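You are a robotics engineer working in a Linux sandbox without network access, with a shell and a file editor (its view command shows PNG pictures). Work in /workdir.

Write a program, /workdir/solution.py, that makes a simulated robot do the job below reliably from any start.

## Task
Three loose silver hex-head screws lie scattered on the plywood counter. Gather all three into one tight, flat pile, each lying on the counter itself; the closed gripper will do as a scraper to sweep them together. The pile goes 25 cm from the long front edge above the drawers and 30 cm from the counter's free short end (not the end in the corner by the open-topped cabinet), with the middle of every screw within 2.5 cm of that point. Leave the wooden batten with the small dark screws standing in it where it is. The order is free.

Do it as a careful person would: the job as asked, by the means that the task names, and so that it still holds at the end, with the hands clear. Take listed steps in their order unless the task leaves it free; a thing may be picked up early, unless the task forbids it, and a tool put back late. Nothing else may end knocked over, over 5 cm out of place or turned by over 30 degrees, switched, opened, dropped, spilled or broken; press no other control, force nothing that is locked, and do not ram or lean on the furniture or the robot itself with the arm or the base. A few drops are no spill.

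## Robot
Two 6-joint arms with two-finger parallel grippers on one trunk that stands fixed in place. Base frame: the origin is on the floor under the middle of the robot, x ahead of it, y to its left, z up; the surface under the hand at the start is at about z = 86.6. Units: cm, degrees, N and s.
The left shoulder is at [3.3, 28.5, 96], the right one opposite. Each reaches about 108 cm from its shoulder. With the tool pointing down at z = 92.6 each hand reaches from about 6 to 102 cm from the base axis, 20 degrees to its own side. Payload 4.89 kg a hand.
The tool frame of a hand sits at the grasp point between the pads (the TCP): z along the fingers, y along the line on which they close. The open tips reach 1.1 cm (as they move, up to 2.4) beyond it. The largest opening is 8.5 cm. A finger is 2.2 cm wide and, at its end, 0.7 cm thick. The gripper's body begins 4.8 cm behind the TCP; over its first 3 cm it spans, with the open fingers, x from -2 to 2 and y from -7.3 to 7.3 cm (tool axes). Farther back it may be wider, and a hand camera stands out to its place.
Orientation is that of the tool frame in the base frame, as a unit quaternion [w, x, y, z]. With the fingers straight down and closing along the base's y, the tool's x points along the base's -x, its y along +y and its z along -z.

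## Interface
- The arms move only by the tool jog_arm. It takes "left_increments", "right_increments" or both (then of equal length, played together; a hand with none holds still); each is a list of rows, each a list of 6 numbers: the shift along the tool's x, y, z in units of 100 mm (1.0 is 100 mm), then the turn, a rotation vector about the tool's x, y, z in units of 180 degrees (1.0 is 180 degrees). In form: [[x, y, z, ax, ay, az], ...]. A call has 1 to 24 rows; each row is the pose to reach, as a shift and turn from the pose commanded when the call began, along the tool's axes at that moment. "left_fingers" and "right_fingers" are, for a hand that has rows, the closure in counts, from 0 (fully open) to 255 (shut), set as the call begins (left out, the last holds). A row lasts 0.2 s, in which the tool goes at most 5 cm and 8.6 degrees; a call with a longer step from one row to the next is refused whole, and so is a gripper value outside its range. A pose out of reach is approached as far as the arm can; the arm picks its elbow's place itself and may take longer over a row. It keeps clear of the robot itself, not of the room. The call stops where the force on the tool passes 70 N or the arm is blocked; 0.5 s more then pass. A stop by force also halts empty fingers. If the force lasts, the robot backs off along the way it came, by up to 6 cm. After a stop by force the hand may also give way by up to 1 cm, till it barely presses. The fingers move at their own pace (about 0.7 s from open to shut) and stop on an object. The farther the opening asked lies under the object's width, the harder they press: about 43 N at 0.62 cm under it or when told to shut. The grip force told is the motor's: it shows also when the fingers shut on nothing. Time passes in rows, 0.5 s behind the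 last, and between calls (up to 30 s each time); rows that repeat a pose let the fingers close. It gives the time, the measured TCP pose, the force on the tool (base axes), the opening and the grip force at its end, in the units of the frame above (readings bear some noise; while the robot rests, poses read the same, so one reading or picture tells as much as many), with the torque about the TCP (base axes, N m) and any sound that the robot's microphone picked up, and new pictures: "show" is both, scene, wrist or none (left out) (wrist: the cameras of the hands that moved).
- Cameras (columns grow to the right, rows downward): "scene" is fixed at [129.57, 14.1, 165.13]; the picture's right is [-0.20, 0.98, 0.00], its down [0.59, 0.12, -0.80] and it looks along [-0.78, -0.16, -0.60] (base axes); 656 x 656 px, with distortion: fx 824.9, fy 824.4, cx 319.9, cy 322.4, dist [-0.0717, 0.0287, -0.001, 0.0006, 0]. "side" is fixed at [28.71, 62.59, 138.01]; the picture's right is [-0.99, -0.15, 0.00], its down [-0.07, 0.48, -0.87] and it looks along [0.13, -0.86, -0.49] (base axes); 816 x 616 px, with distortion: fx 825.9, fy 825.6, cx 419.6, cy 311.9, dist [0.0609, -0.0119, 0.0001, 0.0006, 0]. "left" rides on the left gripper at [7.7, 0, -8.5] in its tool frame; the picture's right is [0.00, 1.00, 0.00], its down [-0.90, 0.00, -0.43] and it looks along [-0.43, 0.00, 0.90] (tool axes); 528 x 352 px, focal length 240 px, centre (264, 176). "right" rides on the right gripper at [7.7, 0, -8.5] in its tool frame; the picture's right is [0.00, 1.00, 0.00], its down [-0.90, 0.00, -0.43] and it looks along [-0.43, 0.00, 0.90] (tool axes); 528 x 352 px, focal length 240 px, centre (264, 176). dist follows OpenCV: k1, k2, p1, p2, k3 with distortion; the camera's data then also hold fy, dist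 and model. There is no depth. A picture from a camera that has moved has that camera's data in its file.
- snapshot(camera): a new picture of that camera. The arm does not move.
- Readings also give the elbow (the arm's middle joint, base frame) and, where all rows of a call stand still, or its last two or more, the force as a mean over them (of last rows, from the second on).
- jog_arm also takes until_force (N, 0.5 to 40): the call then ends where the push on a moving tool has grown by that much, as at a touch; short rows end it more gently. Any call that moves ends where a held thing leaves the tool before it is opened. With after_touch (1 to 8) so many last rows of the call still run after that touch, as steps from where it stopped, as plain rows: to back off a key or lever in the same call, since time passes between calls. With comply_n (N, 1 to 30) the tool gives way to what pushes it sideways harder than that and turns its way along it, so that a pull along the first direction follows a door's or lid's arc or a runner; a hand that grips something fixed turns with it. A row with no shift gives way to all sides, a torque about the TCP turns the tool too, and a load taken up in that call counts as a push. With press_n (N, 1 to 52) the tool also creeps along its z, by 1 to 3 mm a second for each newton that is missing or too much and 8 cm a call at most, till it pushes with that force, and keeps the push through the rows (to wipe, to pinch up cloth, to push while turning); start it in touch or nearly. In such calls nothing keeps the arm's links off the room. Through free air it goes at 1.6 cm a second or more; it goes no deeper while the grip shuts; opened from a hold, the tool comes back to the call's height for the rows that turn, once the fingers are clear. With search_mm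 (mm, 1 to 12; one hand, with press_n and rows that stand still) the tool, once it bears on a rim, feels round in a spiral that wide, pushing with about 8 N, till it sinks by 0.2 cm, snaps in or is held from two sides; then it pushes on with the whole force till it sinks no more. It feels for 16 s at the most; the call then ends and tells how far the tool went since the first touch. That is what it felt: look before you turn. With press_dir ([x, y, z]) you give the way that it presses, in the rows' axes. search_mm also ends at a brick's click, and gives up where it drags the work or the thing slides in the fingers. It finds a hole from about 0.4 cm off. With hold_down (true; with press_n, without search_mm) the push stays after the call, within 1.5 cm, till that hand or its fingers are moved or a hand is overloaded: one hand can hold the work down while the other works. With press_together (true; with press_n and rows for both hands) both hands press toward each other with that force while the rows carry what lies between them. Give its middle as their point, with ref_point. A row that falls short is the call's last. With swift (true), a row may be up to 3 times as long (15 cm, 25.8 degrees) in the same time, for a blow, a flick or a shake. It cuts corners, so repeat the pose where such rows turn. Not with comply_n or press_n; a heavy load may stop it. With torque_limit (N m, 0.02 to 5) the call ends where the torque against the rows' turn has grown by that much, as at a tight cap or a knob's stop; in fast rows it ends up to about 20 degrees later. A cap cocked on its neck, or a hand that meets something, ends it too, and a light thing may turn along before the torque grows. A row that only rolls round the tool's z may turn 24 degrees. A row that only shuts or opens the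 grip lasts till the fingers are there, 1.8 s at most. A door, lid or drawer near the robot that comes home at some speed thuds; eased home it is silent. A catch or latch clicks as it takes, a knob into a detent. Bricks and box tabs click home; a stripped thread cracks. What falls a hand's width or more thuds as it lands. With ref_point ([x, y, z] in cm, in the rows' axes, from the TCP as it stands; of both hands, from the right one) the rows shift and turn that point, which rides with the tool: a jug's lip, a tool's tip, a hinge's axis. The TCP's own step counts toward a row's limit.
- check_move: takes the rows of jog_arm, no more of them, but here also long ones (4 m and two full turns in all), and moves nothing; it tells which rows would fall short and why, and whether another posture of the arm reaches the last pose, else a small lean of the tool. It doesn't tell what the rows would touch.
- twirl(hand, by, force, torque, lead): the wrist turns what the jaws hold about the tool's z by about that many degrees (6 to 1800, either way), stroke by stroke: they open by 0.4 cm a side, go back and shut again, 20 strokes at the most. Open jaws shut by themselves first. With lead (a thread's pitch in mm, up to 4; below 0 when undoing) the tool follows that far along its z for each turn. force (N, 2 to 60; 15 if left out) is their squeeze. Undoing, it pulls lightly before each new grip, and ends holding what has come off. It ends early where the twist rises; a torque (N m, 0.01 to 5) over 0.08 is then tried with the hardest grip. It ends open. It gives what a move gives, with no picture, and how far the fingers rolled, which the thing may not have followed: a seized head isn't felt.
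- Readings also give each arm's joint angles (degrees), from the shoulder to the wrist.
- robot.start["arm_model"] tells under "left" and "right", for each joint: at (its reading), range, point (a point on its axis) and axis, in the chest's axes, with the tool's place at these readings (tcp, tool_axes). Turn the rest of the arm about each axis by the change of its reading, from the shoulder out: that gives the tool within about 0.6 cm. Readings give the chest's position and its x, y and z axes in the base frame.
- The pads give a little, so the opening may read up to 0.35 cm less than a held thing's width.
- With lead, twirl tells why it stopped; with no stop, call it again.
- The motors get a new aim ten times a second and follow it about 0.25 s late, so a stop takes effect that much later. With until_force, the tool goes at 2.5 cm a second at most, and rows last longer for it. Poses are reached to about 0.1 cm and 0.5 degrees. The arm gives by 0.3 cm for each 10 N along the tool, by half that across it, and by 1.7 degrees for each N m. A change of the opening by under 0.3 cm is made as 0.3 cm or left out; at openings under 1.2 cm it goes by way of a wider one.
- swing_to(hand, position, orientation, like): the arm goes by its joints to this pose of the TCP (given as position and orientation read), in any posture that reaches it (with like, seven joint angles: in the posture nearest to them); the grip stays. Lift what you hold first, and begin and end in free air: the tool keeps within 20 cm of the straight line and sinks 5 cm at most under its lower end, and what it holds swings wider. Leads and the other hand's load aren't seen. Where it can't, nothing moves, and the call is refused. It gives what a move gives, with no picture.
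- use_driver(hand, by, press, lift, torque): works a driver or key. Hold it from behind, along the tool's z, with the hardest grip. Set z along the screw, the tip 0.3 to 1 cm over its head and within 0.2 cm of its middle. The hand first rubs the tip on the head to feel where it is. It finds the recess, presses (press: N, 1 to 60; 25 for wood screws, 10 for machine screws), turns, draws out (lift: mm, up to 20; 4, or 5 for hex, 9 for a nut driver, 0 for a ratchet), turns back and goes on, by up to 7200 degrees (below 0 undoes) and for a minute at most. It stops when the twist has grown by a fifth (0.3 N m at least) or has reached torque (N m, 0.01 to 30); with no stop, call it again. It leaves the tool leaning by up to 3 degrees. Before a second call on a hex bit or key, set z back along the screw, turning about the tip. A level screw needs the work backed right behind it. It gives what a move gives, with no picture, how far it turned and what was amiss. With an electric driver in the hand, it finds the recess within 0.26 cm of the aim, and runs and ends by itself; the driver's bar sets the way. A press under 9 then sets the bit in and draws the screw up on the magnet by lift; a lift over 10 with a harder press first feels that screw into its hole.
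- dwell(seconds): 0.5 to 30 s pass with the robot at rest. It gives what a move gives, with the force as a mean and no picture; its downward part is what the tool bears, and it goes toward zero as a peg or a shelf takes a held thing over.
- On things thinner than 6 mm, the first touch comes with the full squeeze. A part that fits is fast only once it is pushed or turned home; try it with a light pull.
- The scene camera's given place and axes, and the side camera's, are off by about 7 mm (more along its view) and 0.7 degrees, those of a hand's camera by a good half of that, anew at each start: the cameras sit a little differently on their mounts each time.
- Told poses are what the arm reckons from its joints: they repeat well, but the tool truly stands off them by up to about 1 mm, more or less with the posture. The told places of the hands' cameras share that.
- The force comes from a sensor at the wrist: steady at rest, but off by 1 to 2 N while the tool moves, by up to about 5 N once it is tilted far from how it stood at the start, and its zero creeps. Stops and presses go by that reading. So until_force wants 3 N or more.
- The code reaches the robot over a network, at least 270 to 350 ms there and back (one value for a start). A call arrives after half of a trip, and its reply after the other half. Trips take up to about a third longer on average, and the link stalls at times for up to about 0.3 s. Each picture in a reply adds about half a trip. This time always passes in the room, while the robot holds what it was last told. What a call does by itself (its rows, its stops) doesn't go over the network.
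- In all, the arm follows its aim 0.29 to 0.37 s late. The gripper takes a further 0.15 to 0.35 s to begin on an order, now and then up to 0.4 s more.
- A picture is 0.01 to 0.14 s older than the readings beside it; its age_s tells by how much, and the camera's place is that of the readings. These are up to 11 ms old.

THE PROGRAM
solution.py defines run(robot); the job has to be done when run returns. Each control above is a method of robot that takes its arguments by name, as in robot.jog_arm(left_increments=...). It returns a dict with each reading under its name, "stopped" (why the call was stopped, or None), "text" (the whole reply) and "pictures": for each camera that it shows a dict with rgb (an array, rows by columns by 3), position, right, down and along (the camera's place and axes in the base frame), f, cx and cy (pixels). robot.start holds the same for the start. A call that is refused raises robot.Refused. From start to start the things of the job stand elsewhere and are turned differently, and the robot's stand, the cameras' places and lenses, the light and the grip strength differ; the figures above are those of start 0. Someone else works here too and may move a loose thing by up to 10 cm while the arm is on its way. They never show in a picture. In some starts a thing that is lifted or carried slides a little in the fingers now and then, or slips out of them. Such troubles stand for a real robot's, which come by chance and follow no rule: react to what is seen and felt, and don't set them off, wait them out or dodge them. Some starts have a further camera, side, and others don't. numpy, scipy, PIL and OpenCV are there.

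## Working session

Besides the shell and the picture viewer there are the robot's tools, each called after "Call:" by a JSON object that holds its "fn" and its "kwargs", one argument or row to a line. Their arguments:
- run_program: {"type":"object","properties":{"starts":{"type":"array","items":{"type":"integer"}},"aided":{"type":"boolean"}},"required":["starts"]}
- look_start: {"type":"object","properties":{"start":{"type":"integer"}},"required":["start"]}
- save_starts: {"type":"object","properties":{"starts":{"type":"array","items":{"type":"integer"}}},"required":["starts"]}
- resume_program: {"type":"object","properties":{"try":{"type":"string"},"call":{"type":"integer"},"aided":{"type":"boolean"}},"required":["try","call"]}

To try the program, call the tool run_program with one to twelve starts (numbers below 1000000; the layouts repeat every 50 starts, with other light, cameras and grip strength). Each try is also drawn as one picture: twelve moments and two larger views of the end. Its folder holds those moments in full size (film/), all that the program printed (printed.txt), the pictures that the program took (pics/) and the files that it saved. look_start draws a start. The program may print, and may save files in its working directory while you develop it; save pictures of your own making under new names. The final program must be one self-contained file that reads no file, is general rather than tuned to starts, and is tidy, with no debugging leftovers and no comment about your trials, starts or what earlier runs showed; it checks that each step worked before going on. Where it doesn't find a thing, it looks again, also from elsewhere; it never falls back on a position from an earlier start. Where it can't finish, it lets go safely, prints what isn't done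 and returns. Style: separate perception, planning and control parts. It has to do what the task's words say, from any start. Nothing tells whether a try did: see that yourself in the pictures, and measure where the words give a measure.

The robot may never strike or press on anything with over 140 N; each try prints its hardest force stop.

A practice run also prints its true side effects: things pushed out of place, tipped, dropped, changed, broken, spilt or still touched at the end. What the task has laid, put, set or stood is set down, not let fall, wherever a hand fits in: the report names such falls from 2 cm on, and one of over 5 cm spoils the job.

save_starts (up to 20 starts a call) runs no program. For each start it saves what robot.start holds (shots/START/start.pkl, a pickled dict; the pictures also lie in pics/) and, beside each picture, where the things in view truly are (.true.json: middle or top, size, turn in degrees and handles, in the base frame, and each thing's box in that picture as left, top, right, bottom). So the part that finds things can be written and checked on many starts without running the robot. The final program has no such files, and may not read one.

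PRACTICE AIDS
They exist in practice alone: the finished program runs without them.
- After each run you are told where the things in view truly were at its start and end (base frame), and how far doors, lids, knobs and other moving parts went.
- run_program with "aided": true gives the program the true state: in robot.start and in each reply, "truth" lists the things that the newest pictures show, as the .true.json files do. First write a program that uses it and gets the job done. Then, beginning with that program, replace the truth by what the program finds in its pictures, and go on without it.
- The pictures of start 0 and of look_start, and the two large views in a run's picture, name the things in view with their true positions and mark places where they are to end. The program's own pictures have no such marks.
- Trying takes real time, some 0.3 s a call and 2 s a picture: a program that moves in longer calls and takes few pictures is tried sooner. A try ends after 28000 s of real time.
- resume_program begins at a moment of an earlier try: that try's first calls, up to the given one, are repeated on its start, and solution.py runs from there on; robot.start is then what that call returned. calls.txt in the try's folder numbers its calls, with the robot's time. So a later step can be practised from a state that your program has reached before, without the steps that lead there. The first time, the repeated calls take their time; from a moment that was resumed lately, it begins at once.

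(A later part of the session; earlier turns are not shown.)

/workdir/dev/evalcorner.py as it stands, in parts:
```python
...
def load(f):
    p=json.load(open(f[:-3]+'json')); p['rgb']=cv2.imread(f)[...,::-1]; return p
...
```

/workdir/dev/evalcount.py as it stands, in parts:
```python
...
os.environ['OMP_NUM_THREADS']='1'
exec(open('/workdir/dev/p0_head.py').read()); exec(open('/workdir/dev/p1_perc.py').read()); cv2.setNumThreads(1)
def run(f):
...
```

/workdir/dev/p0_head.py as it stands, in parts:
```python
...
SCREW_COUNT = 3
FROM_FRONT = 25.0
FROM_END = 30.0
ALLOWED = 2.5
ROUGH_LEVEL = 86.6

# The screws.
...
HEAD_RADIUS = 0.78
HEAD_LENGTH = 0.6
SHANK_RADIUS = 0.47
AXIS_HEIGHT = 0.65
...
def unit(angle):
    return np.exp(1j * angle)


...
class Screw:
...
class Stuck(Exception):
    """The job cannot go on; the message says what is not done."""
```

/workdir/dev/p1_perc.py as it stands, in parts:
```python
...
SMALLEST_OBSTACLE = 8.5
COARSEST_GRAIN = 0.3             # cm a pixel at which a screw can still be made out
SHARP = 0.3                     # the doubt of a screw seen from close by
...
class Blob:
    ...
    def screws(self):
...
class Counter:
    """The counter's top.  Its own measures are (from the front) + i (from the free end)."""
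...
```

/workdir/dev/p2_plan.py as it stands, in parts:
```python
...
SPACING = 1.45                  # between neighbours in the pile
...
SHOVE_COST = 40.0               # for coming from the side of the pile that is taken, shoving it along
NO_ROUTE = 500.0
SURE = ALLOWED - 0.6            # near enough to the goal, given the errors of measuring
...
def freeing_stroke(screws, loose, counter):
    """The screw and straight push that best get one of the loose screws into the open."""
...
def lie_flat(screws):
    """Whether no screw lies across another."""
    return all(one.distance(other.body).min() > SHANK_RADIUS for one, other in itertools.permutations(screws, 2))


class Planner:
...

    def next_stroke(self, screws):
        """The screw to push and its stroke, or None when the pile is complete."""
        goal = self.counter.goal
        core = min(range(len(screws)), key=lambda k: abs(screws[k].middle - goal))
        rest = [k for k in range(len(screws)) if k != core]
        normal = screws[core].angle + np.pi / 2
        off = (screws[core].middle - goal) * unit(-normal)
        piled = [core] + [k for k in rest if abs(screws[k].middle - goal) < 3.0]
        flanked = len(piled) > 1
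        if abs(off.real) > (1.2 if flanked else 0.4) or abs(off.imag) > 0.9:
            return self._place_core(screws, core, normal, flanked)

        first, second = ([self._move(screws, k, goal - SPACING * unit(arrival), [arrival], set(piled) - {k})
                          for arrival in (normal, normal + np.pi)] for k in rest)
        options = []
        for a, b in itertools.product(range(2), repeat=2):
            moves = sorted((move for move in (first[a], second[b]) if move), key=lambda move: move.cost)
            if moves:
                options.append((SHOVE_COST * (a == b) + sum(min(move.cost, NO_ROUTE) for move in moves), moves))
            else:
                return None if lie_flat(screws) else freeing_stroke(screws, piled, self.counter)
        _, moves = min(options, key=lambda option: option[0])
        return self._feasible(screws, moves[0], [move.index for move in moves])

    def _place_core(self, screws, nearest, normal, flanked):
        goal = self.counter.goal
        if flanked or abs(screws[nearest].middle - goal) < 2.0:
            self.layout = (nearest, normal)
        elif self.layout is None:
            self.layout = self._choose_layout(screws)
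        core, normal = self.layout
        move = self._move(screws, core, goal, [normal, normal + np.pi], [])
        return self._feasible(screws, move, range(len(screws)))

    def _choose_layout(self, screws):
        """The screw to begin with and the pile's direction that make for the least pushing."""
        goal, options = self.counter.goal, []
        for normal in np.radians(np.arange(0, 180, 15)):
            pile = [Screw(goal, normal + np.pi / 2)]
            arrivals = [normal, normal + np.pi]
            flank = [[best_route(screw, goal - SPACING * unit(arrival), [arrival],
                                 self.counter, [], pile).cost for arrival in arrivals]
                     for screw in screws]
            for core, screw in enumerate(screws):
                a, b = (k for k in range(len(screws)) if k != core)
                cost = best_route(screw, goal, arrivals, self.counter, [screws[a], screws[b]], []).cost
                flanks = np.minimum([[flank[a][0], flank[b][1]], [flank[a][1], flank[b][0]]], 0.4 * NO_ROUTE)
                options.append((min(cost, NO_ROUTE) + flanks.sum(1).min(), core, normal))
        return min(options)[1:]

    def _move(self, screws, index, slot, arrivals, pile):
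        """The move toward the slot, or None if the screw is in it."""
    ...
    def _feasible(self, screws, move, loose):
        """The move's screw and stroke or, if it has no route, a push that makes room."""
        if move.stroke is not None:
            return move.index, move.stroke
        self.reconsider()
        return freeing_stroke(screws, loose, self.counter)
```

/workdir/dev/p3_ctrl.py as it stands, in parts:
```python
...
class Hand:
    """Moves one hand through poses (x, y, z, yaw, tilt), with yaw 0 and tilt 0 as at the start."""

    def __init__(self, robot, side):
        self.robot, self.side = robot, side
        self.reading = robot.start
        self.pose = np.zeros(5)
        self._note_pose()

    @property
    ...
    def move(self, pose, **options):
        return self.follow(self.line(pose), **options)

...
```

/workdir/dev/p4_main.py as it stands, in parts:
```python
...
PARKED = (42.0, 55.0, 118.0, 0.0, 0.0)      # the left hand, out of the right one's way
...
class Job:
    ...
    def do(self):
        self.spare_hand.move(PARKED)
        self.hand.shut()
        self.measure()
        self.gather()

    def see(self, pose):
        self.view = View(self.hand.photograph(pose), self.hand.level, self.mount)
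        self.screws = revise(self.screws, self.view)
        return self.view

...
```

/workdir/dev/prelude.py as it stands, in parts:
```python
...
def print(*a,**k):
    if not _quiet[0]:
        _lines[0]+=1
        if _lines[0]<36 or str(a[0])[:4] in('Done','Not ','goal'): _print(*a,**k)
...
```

Call:
{"fn": "run_program", "kwargs": {
  "starts": [22,30,32,33,34],
  "aided": true
}}

```text
start 22: the program ran to its end; ended at 486 s after 148 calls; force stops 0; side effects: none; picture: runs/016_start22/film.png
truly, at the start (base frame, cm): lag screw middle [30.4, -4.4, 87.3], turned 110.0 degrees; lag screw middle [33.6, 14.1, 87.3], turned 110.0 degrees; lag screw middle [56.6, 2.6, 87.3], turned 110.0 degrees; first cleat screw middle [50.8, 21.4, 92.2], slid to 0.0 (shut 0.0, open 1.8); second cleat screw middle [50.3, 31.4, 92.2], slid to 0.0 (shut 0.0, open 1.8); cabinet cleat middle [50.0, 36.4, 88.5], turned 93.0 degrees; third cleat screw middle [49.7, 41.4, 92.2], slid to 0.0 (shut 0.0, open 1.8); fourth cleat screw middle [49.2, 51.4, 92.2], slid to 0.0 (shut 0.0, open 1.8); end cabinet drawer middle [42.7, 3.0, 74.4], slid to 0.0 (shut 0.0, open 42.0)
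truly, at the end (base frame, cm): lag screw middle [45.8, -4.6, 87.3], turned 47.0 degrees; lag screw middle [46.8, -5.4, 87.1], turned 55.0 degrees; lag screw middle [44.7, -4.0, 87.1], turned 38.0 degrees; fourth cleat screw middle [49.2, 51.4, 92.2], slid to 0.0 (shut 0.0, open 1.8); third cleat screw middle [49.7, 41.4, 92.2], slid to 0.0 (shut 0.0, open 1.8); first cleat screw middle [50.8, 21.4, 92.2], slid to 0.0 (shut 0.0, open 1.8); cabinet cleat middle [50.0, 36.4, 88.5], turned 93.0 degrees; second cleat screw middle [50.3, 31.4, 92.2], slid to 0.0 (shut 0.0, open 1.8); end cabinet drawer middle [42.7, 3.0, 74.4], slid to 0.0 (shut 0.0, open 42.0)
truly, parts that move: first cleat screw slides from 0 (shut) to 18 (open) mm: 0 at the start, 0 to 0 on the way, 0 at the end; second cleat screw slides from 0 (shut) to 18 (open) mm: 0 at the start, 0 to 0 on the way, 0 at the end; third cleat screw slides from 0 (shut) to 18 (open) mm: 0 at the start, 0 to 0 on the way, 0 at the end; fourth cleat screw slides from 0 (shut) to 18 (open) mm: 0 at the start, 0 to 0 on the way, 0 at the end; end cabinet drawer slides from 0 (shut) to 420 (open) mm: 0 at the start, 0 to 0 on the way, 0 at the end; knob cabinet top drawer slides from 0 (shut) to 420 (open) mm: 0 at the start, 0 to 0 on the way, 0 at the end
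SCENARIO jumble 18 [((-15.6+0.5j), -71), ((2-0.9j), -98), ((1.3+0j), -103)]
 L3 T0 hs+1 e 0.0 0.7 -0 -0.1,-0.4/-104
 L12 T-27 hs-1 e -0.1 0.3 2 -5.9,1.7/-95
 L7 T-8 hs-1 e 0.1 -0.3 -5 -1.4,0.3/-109
freeing L8 T0 hs+1 e 0.1 0.8 -3 -6.4,1.3/-107
freeing L8 T0 hs+1 e 0.0 0.8 -2 -12.9,3.9/-113
freeingfreeing L7 T0 hs+1 e -3.1 -1.6 -18 -8.9,9.3/-172
 L4 T20 hs+1 e 0.1 -0.1 -2 -9.6,11.7/-153
 L12 T12 hs-1 e -0.2 0.6 1 -2.7,3.8/-140
 L6 T0 hs-1 e -0.1 -0.0 2 0.1,0.2/-138
freeingfreeing L7 T0 hs-1 e -1.5 1.9 29 -11.1,8.4/-86
freeing L7 T0 hs-1 e 0.4 -0.4 -10 -8.9,14.5/-97
 L9 T-51 hs-1 e -0.2 0.1 2 -3.8,11.4/-146
 L9 T-30 hs-1 e -0.2 -0.5 0 -3.0,5.4/-175
 L7 T37 hs-1 e -0.0 0.4 1 -0.9,1.2/-137
 L8 T-45 hs-1 e -0.2 0.0 2 -7.7,8.6/-127
 L7 T-15 hs-1 e -0.1 -0.2 1 -4.3,4.3/-141
 L6 T4 hs-1 e -0.0 0.1 -5 -1.1,0.9/-142
Done: the screws lie 1.5, 0.4, 0.8 cm from the goal.
goal (45.9-4.8j) depth 61.25 level 86.59 pics 40

start 30: the program ran to its end; ended at 527 s after 155 calls; force stops 0; side effects: none; picture: runs/016_start30/film.png
truly, at the start (base frame, cm): lag screw middle [34.0, -7.2, 87.3], turned 110.0 degrees; lag screw middle [35.2, 19.5, 87.3], turned 110.0 degrees; lag screw middle [58.6, 9.2, 87.3], turned 110.0 degrees; first cleat screw middle [52.7, 30.0, 92.2], slid to 0.0 (shut 0.0, open 1.8); second cleat screw middle [52.2, 40.0, 92.2], slid to 0.0 (shut 0.0, open 1.8); cabinet cleat middle [51.9, 45.0, 88.5], turned 93.0 degrees; third cleat screw middle [51.6, 50.0, 92.2], slid to 0.0 (shut 0.0, open 1.8); fourth cleat screw middle [51.1, 60.0, 92.2], slid to 0.0 (shut 0.0, open 1.8); hammer middle [89.0, 25.0, 104.6], turned 92.0 degrees
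truly, at the end (base frame, cm): lag screw middle [46.1, -0.1, 87.2], turned 56.0 degrees; lag screw middle [47.1, -1.1, 87.3], turned -119.0 degrees; lag screw middle [44.8, 1.0, 87.1], turned -129.0 degrees; fourth cleat screw middle [51.1, 60.0, 92.2], slid to 0.0 (shut 0.0, open 1.8); third cleat screw middle [51.6, 50.0, 92.2], slid to 0.0 (shut 0.0, open 1.8); second cleat screw middle [52.2, 40.0, 92.2], slid to 0.0 (shut 0.0, open 1.8); cabinet cleat middle [51.9, 45.0, 88.5], turned 93.0 degrees; first cleat screw middle [52.7, 30.0, 92.2], slid to 0.0 (shut 0.0, open 1.8); end cabinet drawer middle [42.7, 8.0, 74.4], slid to 0.0 (shut 0.0, open 42.0)
truly, parts that move: first cleat screw slides from 0 (shut) to 18 (open) mm: 0 at the start, 0 to 0 on the way, 0 at the end; second cleat screw slides from 0 (shut) to 18 (open) mm: 0 at the start, 0 to 0 on the way, 0 at the end; third cleat screw slides from 0 (shut) to 18 (open) mm: 0 at the start, 0 to 0 on the way, 0 at the end; fourth cleat screw slides from 0 (shut) to 18 (open) mm: 0 at the start, 0 to 0 on the way, 0 at the end; end cabinet drawer slides from 0 (shut) to 420 (open) mm: 0 at the start, 0 to 0 on the way, 0 at the end; knob cabinet top drawer slides from 0 (shut) to 420 (open) mm: 0 at the start, 0 to 0 on the way, 0 at the end
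SCENARIO bundle 22 [((-4.5-7j), -77), ((-1.6-6.6j), 110), ((-2.9-6.9j), -72)]
freeing L7 T0 hs+1 e -2.7 -1.8 -19 -0.9,-10.2/91
freeing L7 T0 hs+1 e -2.9 -1.7 -19 -4.7,-3.4/-96
freeing L7 T0 hs+1 e -2.8 -1.9 -21 -3.6,0.2/-117
 L10 T0 hs+1 e -0.2 -0.3 -2 -10.9,4.3/-119
 L9 T8 hs-1 e 0.0 0.8 1 -3.7,2.9/-109
 L7 T-11 hs-1 e 0.1 -0.5 -1 0.0,-0.1/-121
freeingfreeing L5 T0 hs-1 e -0.0 -0.8 -13 -1.5,-14.1/78
 L12 T72 hs+1 e -0.0 -0.2 -3 6.1,-11.0/146
 L11 T-70 hs+1 e -0.1 -0.3 -2 13.4,-8.3/75
 L11 T-22 hs-1 e -0.0 -0.0 2 5.1,-3.1/54
 L6 T4 hs-1 e -0.1 0.5 3 1.1,-1.2/62
freeing L7 T0 hs+1 e -0.1 -0.2 -2 -8.7,-8.2/-86
 L12 T-76 hs+1 e -0.0 -0.3 -1 -15.5,-3.4/-162
 L12 T-74 hs+1 e -0.0 -0.4 -2 -12.6,4.2/122
 L11 T-70 hs+1 e -0.1 -0.2 -1 -4.8,3.7/52
 L6 T2 hs+1 e -0.0 -0.1 -1 -1.2,0.9/52
Done: the screws lie 0.1, 1.5, 1.5 cm from the goal.
goal (46.04+0.07j) depth 61.25 level 86.58 pics 41

start 32: the program ran to its end; ended at 301 s after 92 calls; force stops 0; side effects: none; picture: runs/016_start32/film.png
truly, at the start (base frame, cm): lag screw middle [32.9, -11.3, 87.3], turned 110.0 degrees; lag screw middle [35.1, 9.3, 87.3], turned 110.0 degrees; lag screw middle [62.0, 3.3, 87.3], turned 110.0 degrees; first cleat screw middle [50.8, 18.7, 92.2], slid to 0.0 (shut 0.0, open 1.8); second cleat screw middle [50.3, 28.7, 92.2], slid to 0.0 (shut 0.0, open 1.8); third cleat screw middle [49.7, 38.7, 92.2], slid to 0.0 (shut 0.0, open 1.8); cabinet cleat middle [50.0, 33.7, 88.5], turned 93.0 degrees; fourth cleat screw middle [49.2, 48.7, 92.2], slid to 0.0 (shut 0.0, open 1.8); hammer middle [89.0, 20.0, 104.6], turned 92.0 degrees
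truly, at the end (base frame, cm): lag screw middle [44.5, -5.2, 87.2], turned -88.0 degrees; lag screw middle [46.0, -5.3, 87.3], turned 88.0 degrees; lag screw middle [47.3, -4.8, 87.3], turned 86.0 degrees; fourth cleat screw middle [49.2, 48.7, 92.2], slid to 0.0 (shut 0.0, open 1.8); first cleat screw middle [50.8, 18.7, 92.2], slid to 0.0 (shut 0.0, open 1.8); third cleat screw middle [49.7, 38.7, 92.2], slid to 0.0 (shut 0.0, open 1.8); second cleat screw middle [50.3, 28.7, 92.2], slid to 0.0 (shut 0.0, open 1.8); end cabinet drawer middle [42.7, 3.0, 74.4], slid to 0.0 (shut 0.0, open 42.0); cabinet cleat middle [50.0, 33.7, 88.5], turned 93.0 degrees; knob cabinet top drawer middle [42.9, 59.0, 75.6], slid to 0.0 (shut 0.0, open 42.0)
truly, parts that move: first cleat screw slides from 0 (shut) to 18 (open) mm: 0 at the start, 0 to 0 on the way, 0 at the end; second cleat screw slides from 0 (shut) to 18 (open) mm: 0 at the start, 0 to 0 on the way, 0 at the end; third cleat screw slides from 0 (shut) to 18 (open) mm: 0 at the start, 0 to 0 on the way, 0 at the end; fourth cleat screw slides from 0 (shut) to 18 (open) mm: 0 at the start, 0 to 0 on the way, 0 at the end; knob cabinet top drawer slides from 0 (shut) to 420 (open) mm: 0 at the start, 0 to 0 on the way, 0 at the end; end cabinet drawer slides from 0 (shut) to 420 (open) mm: 0 at the start, 0 to 0 on the way, 0 at the end
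SCENARIO near 21 [((2.1+1.6j), -74), ((0.6+1.8j), 103), ((3.4+2.4j), -75)]
 L3 T0 hs-1 e 0.2 0.1 1 1.1,0.1/104
 L2 T0 hs+1 e 0.1 0.1 0 2.4,0.5/-74
 L4 T0 hs+1 e 1.6 -0.5 -10 -0.2,0.3/-84
 L3 T0 hs+1 e 0.1 0.0 4 1.2,0.0/-95
Done: the screws lie 1.2, 0.5, 1.4 cm from the goal.
goal (45.93-4.85j) depth 61.25 level 86.56 pics 28

start 33: the program ran to its end; ended at 436 s after 112 calls; force stops 0; side effects: none; picture: runs/016_start33/film.png
truly, at the start (base frame, cm): lag screw middle [37.5, -10.9, 87.3], turned 110.0 degrees; lag screw middle [33.7, 8.7, 87.3], turned 110.0 degrees; lag screw middle [66.9, -1.8, 87.3], turned 110.0 degrees; first cleat screw middle [55.8, 18.1, 92.2], slid to 0.0 (shut 0.0, open 1.8); second cleat screw middle [55.3, 28.1, 92.2], slid to 0.0 (shut 0.0, open 1.8); third cleat screw middle [54.7, 38.1, 92.2], slid to 0.0 (shut 0.0, open 1.8); cabinet cleat middle [55.0, 33.1, 88.5], turned 93.0 degrees; fourth cleat screw middle [54.2, 48.1, 92.2], slid to 0.0 (shut 0.0, open 1.8); hammer middle [94.0, 15.0, 104.6], turned 92.0 degrees
truly, at the end (base frame, cm): lag screw middle [48.0, -17.0, 87.3], turned 31.0 degrees; lag screw middle [47.5, -15.5, 87.1], turned 31.0 degrees; lag screw middle [66.9, -1.8, 87.3], turned 110.0 degrees; fourth cleat screw middle [54.2, 48.1, 92.2], slid to 0.0 (shut 0.0, open 1.8); third cleat screw middle [54.7, 38.1, 92.2], slid to 0.0 (shut 0.0, open 1.8); cabinet cleat middle [55.0, 33.1, 88.5], turned 93.0 degrees; second cleat screw middle [55.3, 28.1, 92.2], slid to 0.0 (shut 0.0, open 1.8); end cabinet drawer middle [47.7, -2.0, 74.4], slid to 0.0 (shut 0.0, open 42.0); first cleat screw middle [55.8, 18.1, 92.2], slid to 0.0 (shut 0.0, open 1.8)
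truly, parts that move: first cleat screw slides from 0 (shut) to 18 (open) mm: 0 at the start, 0 to 0 on the way, 0 at the end; second cleat screw slides from 0 (shut) to 18 (open) mm: 0 at the start, 0 to 0 on the way, 0 at the end; third cleat screw slides from 0 (shut) to 18 (open) mm: 0 at the start, 0 to 0 on the way, 0 at the end; fourth cleat screw slides from 0 (shut) to 18 (open) mm: 0 at the start, 0 to 0 on the way, 0 at the end; knob cabinet top drawer slides from 0 (shut) to 420 (open) mm: 0 at the start, 0 to 0 on the way, 0 at the end; end cabinet drawer slides from 0 (shut) to 420 (open) mm: 0 at the start, 0 to 0 on the way, 0 at the end

start 34: the program ran to its end; ended at 332 s after 97 calls; force stops 0; side effects: none; picture: runs/016_start34/film.png
truly, at the start (base frame, cm): lag screw middle [32.2, -5.7, 87.3], turned 110.0 degrees; lag screw middle [28.5, 8.1, 87.3], turned 110.0 degrees; lag screw middle [57.6, -2.4, 87.3], turned 110.0 degrees; first cleat screw middle [50.8, 16.0, 92.2], slid to 0.0 (shut 0.0, open 1.8); second cleat screw middle [50.3, 26.0, 92.2], slid to 0.0 (shut 0.0, open 1.8); cabinet cleat middle [50.0, 31.0, 88.5], turned 93.0 degrees; third cleat screw middle [49.7, 36.0, 92.2], slid to 0.0 (shut 0.0, open 1.8); hammer middle [89.0, 15.0, 104.6], turned 92.0 degrees; fourth cleat screw middle [49.2, 46.0, 92.2], slid to 0.0 (shut 0.0, open 1.8); end cabinet drawer middle [42.7, -2.0, 74.4], slid to 0.0 (shut 0.0, open 42.0)
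truly, at the end (base frame, cm): lag screw middle [45.9, -9.3, 87.2], turned 72.0 degrees; lag screw middle [47.0, -9.8, 87.2], turned 81.0 degrees; lag screw middle [44.3, -10.1, 87.2], turned -107.0 degrees; fourth cleat screw middle [49.2, 46.0, 92.2], slid to 0.0 (shut 0.0, open 1.8); first cleat screw middle [50.8, 16.0, 92.2], slid to 0.0 (shut 0.0, open 1.8); third cleat screw middle [49.7, 36.0, 92.2], slid to 0.0 (shut 0.0, open 1.8); end cabinet drawer middle [42.7, -2.0, 74.4], slid to 0.0 (shut 0.0, open 42.0); cabinet cleat middle [50.0, 31.0, 88.5], turned 93.0 degrees; second cleat screw middle [50.3, 26.0, 92.2], slid to 0.0 (shut 0.0, open 1.8); knob cabinet top drawer middle [42.9, 54.0, 75.6], slid to 0.0 (shut 0.0, open 42.0)
truly, parts that move: first cleat screw slides from 0 (shut) to 18 (open) mm: 0 at the start, 0 to 0 on the way, 0 at the end; second cleat screw slides from 0 (shut) to 18 (open) mm: 0 at the start, 0 to 0 on the way, 0 at the end; third cleat screw slides from 0 (shut) to 18 (open) mm: 0 at the start, 0 to 0 on the way, 0 at the end; fourth cleat screw slides from 0 (shut) to 18 (open) mm: 0 at the start, 0 to 0 on the way, 0 at the end; end cabinet drawer slides from 0 (shut) to 420 (open) mm: 0 at the start, 0 to 0 on the way, 0 at the end; knob cabinet top drawer slides from 0 (shut) to 420 (open) mm: 0 at the start, 0 to 0 on the way, 0 at the end
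SCENARIO shove 9 [((-17.4+18j), -70), ((-13.8+4.1j), -70), ((11.7+7.5j), -70)]
 L11 T-68 hs-1 e 0.0 0.3 2 -9.6,16.2/-136
 L12 T-50 hs-1 e -0.0 -0.5 -0 -8.5,8.4/173
 L12 T69 hs-1 e -0.0 0.4 2 -4.2,1.4/-116
 L6 T11 hs-1 e 0.1 0.3 1 0.2,0.3/-104
 L12 T-51 hs-1 e 0.0 -0.2 1 -5.6,2.0/-120
 L6 T16 hs-1 e 0.1 0.4 2 -1.2,0.9/-102
 L9 T57 hs+1 e -0.1 -0.0 -1 7.2,2.6/-15
 L10 T-35 hs-1 e -0.1 0.2 2 11.4,9.8/-48
 L8 T28 hs+1 e -0.0 0.2 -2 9.1,5.0/-22
 L10 T-7 hs+1 e -0.2 -0.7 -8 4.3,-2.5/-37
 L11 T-5 hs+1 e -0.0 0.3 -1 -0.7,-10.5/-43
 L12 T-75 hs+1 e -0.1 -0.3 -1 -9.1,-11.6/-118
 L12 T-76 hs+1 e -0.0 -0.4 -2 -12.1,-3.9/164
 L11 T-70 hs+1 e -0.0 -0.4 -2 -5.8,0.8/91
 L6 T-14 hs+1 e 0.1 -0.3 -2 -1.4,-0.3/75
Done: the screws lie 0.9, 0.5, 1.5 cm from the goal.
goal (45.91-9.91j) depth 61.75 level 86.59 pics 28
```

```bash
cd /workdir && cat > dev/t.py <<'E'
import pickle
exec(open('dev/p0_head.py').read()); exec(open('dev/p2_plan.py').read())
L=pickle.load(open('runs/016_start22/log.pkl','rb')); g=45.9-4.8j
for i in (18,20,21):
    e=L[i]; S=[Screw(**d) for d in e[4]]; T=[t for t in e[2] if t['name']=='lag screw']
    core=min(S,key=lambda s:abs(s.middle-g)); n=core.angle+np.pi/2
    print(i,[(complex(np.round((s.middle-g)*unit(-n),2)),round(np.degrees(s.angle))) for s in S],lie_flat(S),[(*t['centre'],t['yaw']) for t in T])
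L=pickle.load(open('runs/016_start33/log.pkl','rb')); print(len(L),[round(float(d['doubt']),2) for d in L[-1][4]],[int(np.degrees(e[3][3])) for e in L[-8:]])
E
python3 dev/t.py
```

```text
18 [((-15.27-3.18j), -71), ((-0.04-0.38j), -104), ((-0.86+0.49j), -108)] True [(45.2, -4.3, 87.1, 69.0), (45.8, -5.3, 87.3, 77.0), (30.4, -4.4, 87.3, 110.0)]
20 [((-1.39+0.05j), -109), ((0.43-0.41j), -100), ((-0.42+0.57j), -104)] True [(45.7, -4.4, 87.1, 74.0), (46.4, -5.4, 87.3, 80.0), (44.6, -4.7, 87.3, 69.0)]
21 [((-8.19+1.22j), -117), ((-7.41+0.3j), -112), ((-6.53-0.63j), -107)] True [(38.3, -1.2, 87.2, 65.0), (39.6, -3.6, 87.3, 72.0), (39.0, -2.5, 87.1, 66.0)]
79 [0.27, 0.25, 0.56] [31, -58, 31, -58, 31, -58, 31, -58]
```

```bash
cd /workdir && python3 - <<'E'
p='dev/p2_plan.py'; s=open(p).read()
a=s.index("    def next_stroke(self, screws):"); b=s.index("    def _place_core")
s=s[:a]+'''    def next_stroke(self, screws):
        """The screw to push and its stroke, or None when the pile is complete."""
        goal = self.counter.goal
        if all(abs(screw.middle - goal) < SURE for screw in screws):
            return None if lie_flat(screws) else freeing_stroke(screws, range(len(screws)), self.counter)
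        core, *rest = sorted(range(len(screws)), key=lambda k: abs(screws[k].middle - goal))
        flanks = [k for k in rest if abs(screws[k].middle - goal) < 3.0]
        normal = screws[core].angle + np.pi / 2
        off = (screws[core].middle - goal) * unit(-normal)
        if abs(off.real) > (1.2 if flanks else 0.4) or abs(off.imag) > 0.9:
            return self._place_core(screws, core, normal, bool(flanks))
        return self._place_flanks(screws, rest, normal, {core, *flanks})

'''+s[b:]
s=s.replace('''    def _choose_layout(self, screws):''','''    def _place_flanks(self, screws, rest, normal, pile):
        first, second = ([self._move(screws, k, self.counter.goal - SPACING * unit(arrival), [arrival], pile - {k})
                          for arrival in (normal, normal + np.pi)] for k in rest)
        options = []
        for a, b in itertools.product(range(2), repeat=2):
            moves = sorted((move for move in (first[a], second[b]) if move), key=lambda move: move.cost)
            options.append((SHOVE_COST * (a == b) + sum(min(move.cost, NO_ROUTE) for move in moves), moves))
        _, moves = min(options, key=lambda option: option[0])
        return self._feasible(screws, moves[0], [move.index for move in moves])

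    def _choose_layout(self, screws):''')
open(p,'w').write(s)

p='dev/p0_head.py'; s=open(p).read()
s=s.replace("HEAD_LENGTH = 0.6\n","")
s=s.replace("ALLOWED = 2.5\nROUGH_LEVEL = 86.6\n","ALLOWED = 2.5           # from the goal to any screw's middle\nROUGH_LEVEL = 86.6      # the counter's height, until it has been felt\n")
s=s.replace("FROM_FRONT = 25.0\n","FROM_FRONT = 25.0       # both from the counter's outline, its end panel included\n")
open(p,'w').write(s)

p='dev/p1_perc.py'; s=open(p).read()
s=s.replace("COARSEST_GRAIN = 0.3             #","COARSEST_GRAIN = 0.3            #")
open(p,'w').write(s)

p='dev/p3_ctrl.py'; s=open(p).read()
s=s.replace('with yaw 0 and tilt 0 as at the start."""','turned from pointing straight down."""')
open(p,'w').write(s)

p='dev/p4_main.py'; s=open(p).read()
s=s.replace('''        self.spare_hand.move(PARKED)
''','''        self.park_spare_hand()
''')
s=s.replace('''    def see(self, pose):''','''    def park_spare_hand(self):
        for _ in range(2):
            self.spare_hand.move(PARKED)
            if np.linalg.norm(self.spare_hand.position - PARKED[:3]) < 10:
                return
        raise Stuck("the left hand could not be moved out of the way")

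    def see(self, pose):''')
open(p,'w').write(s)
E
python3 dev/build.py && python3 - <<'E'
import re,collections,ast
s=open('/workdir/solution.py').read(); t=ast.parse(s)
names=[n.name for n in ast.walk(t) if isinstance(n,(ast.FunctionDef,ast.ClassDef))]+[x.id for n in t.body if isinstance(n,ast.Assign) for y in n.targets for x in ast.walk(y) if isinstance(x,ast.Name)]+[a.asname or a.name for n in t.body if isinstance(n,(ast.Import,ast.ImportFrom)) for a in n.names]
c=collections.Counter(re.findall(r'\w+',s)); print('unused',[n for n in names if c[n]<2])
print('long',[(i+1,len(l)) for i,l in enumerate(s.split('\n')) if len(l)>120],len(s.split('\n')))
print([l for l in s.split('\n') if re.search(r'truth|trial|pickle|open\(|start\b',l) and '.start[' not in l and 'self.start' not in l][:12])
E
python3 dev/stress.py 0 300
```

```text
unused ['__getitem__']
long [] 1098
['    start: np.ndarray', 'def join(start, heading, end, end_heading, radius, first, second, lead):', '               - start - 1j * first * radius * unit(heading))', '    return Paths(start, heading, lengths, bends), (square >= 0) & (turn_in + turn_out < 4.5)', '        self.reading = robot.start']
0 mean 10.0 maxd 1.79 []
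1 mean 9.6 maxd 1.74 []
2 mean 11.0 maxd 1.72 [(159, 34, ''), (251, 34, '')]
3 mean 10.9 maxd 1.85 [(13, 20, ''), (33, 32, ''), (81, 19, '')]
4 mean 10.2 maxd 1.83 [(19, -1, ''), (107, -1, ''), (180, -1, ''), (219, -1, '')]
```

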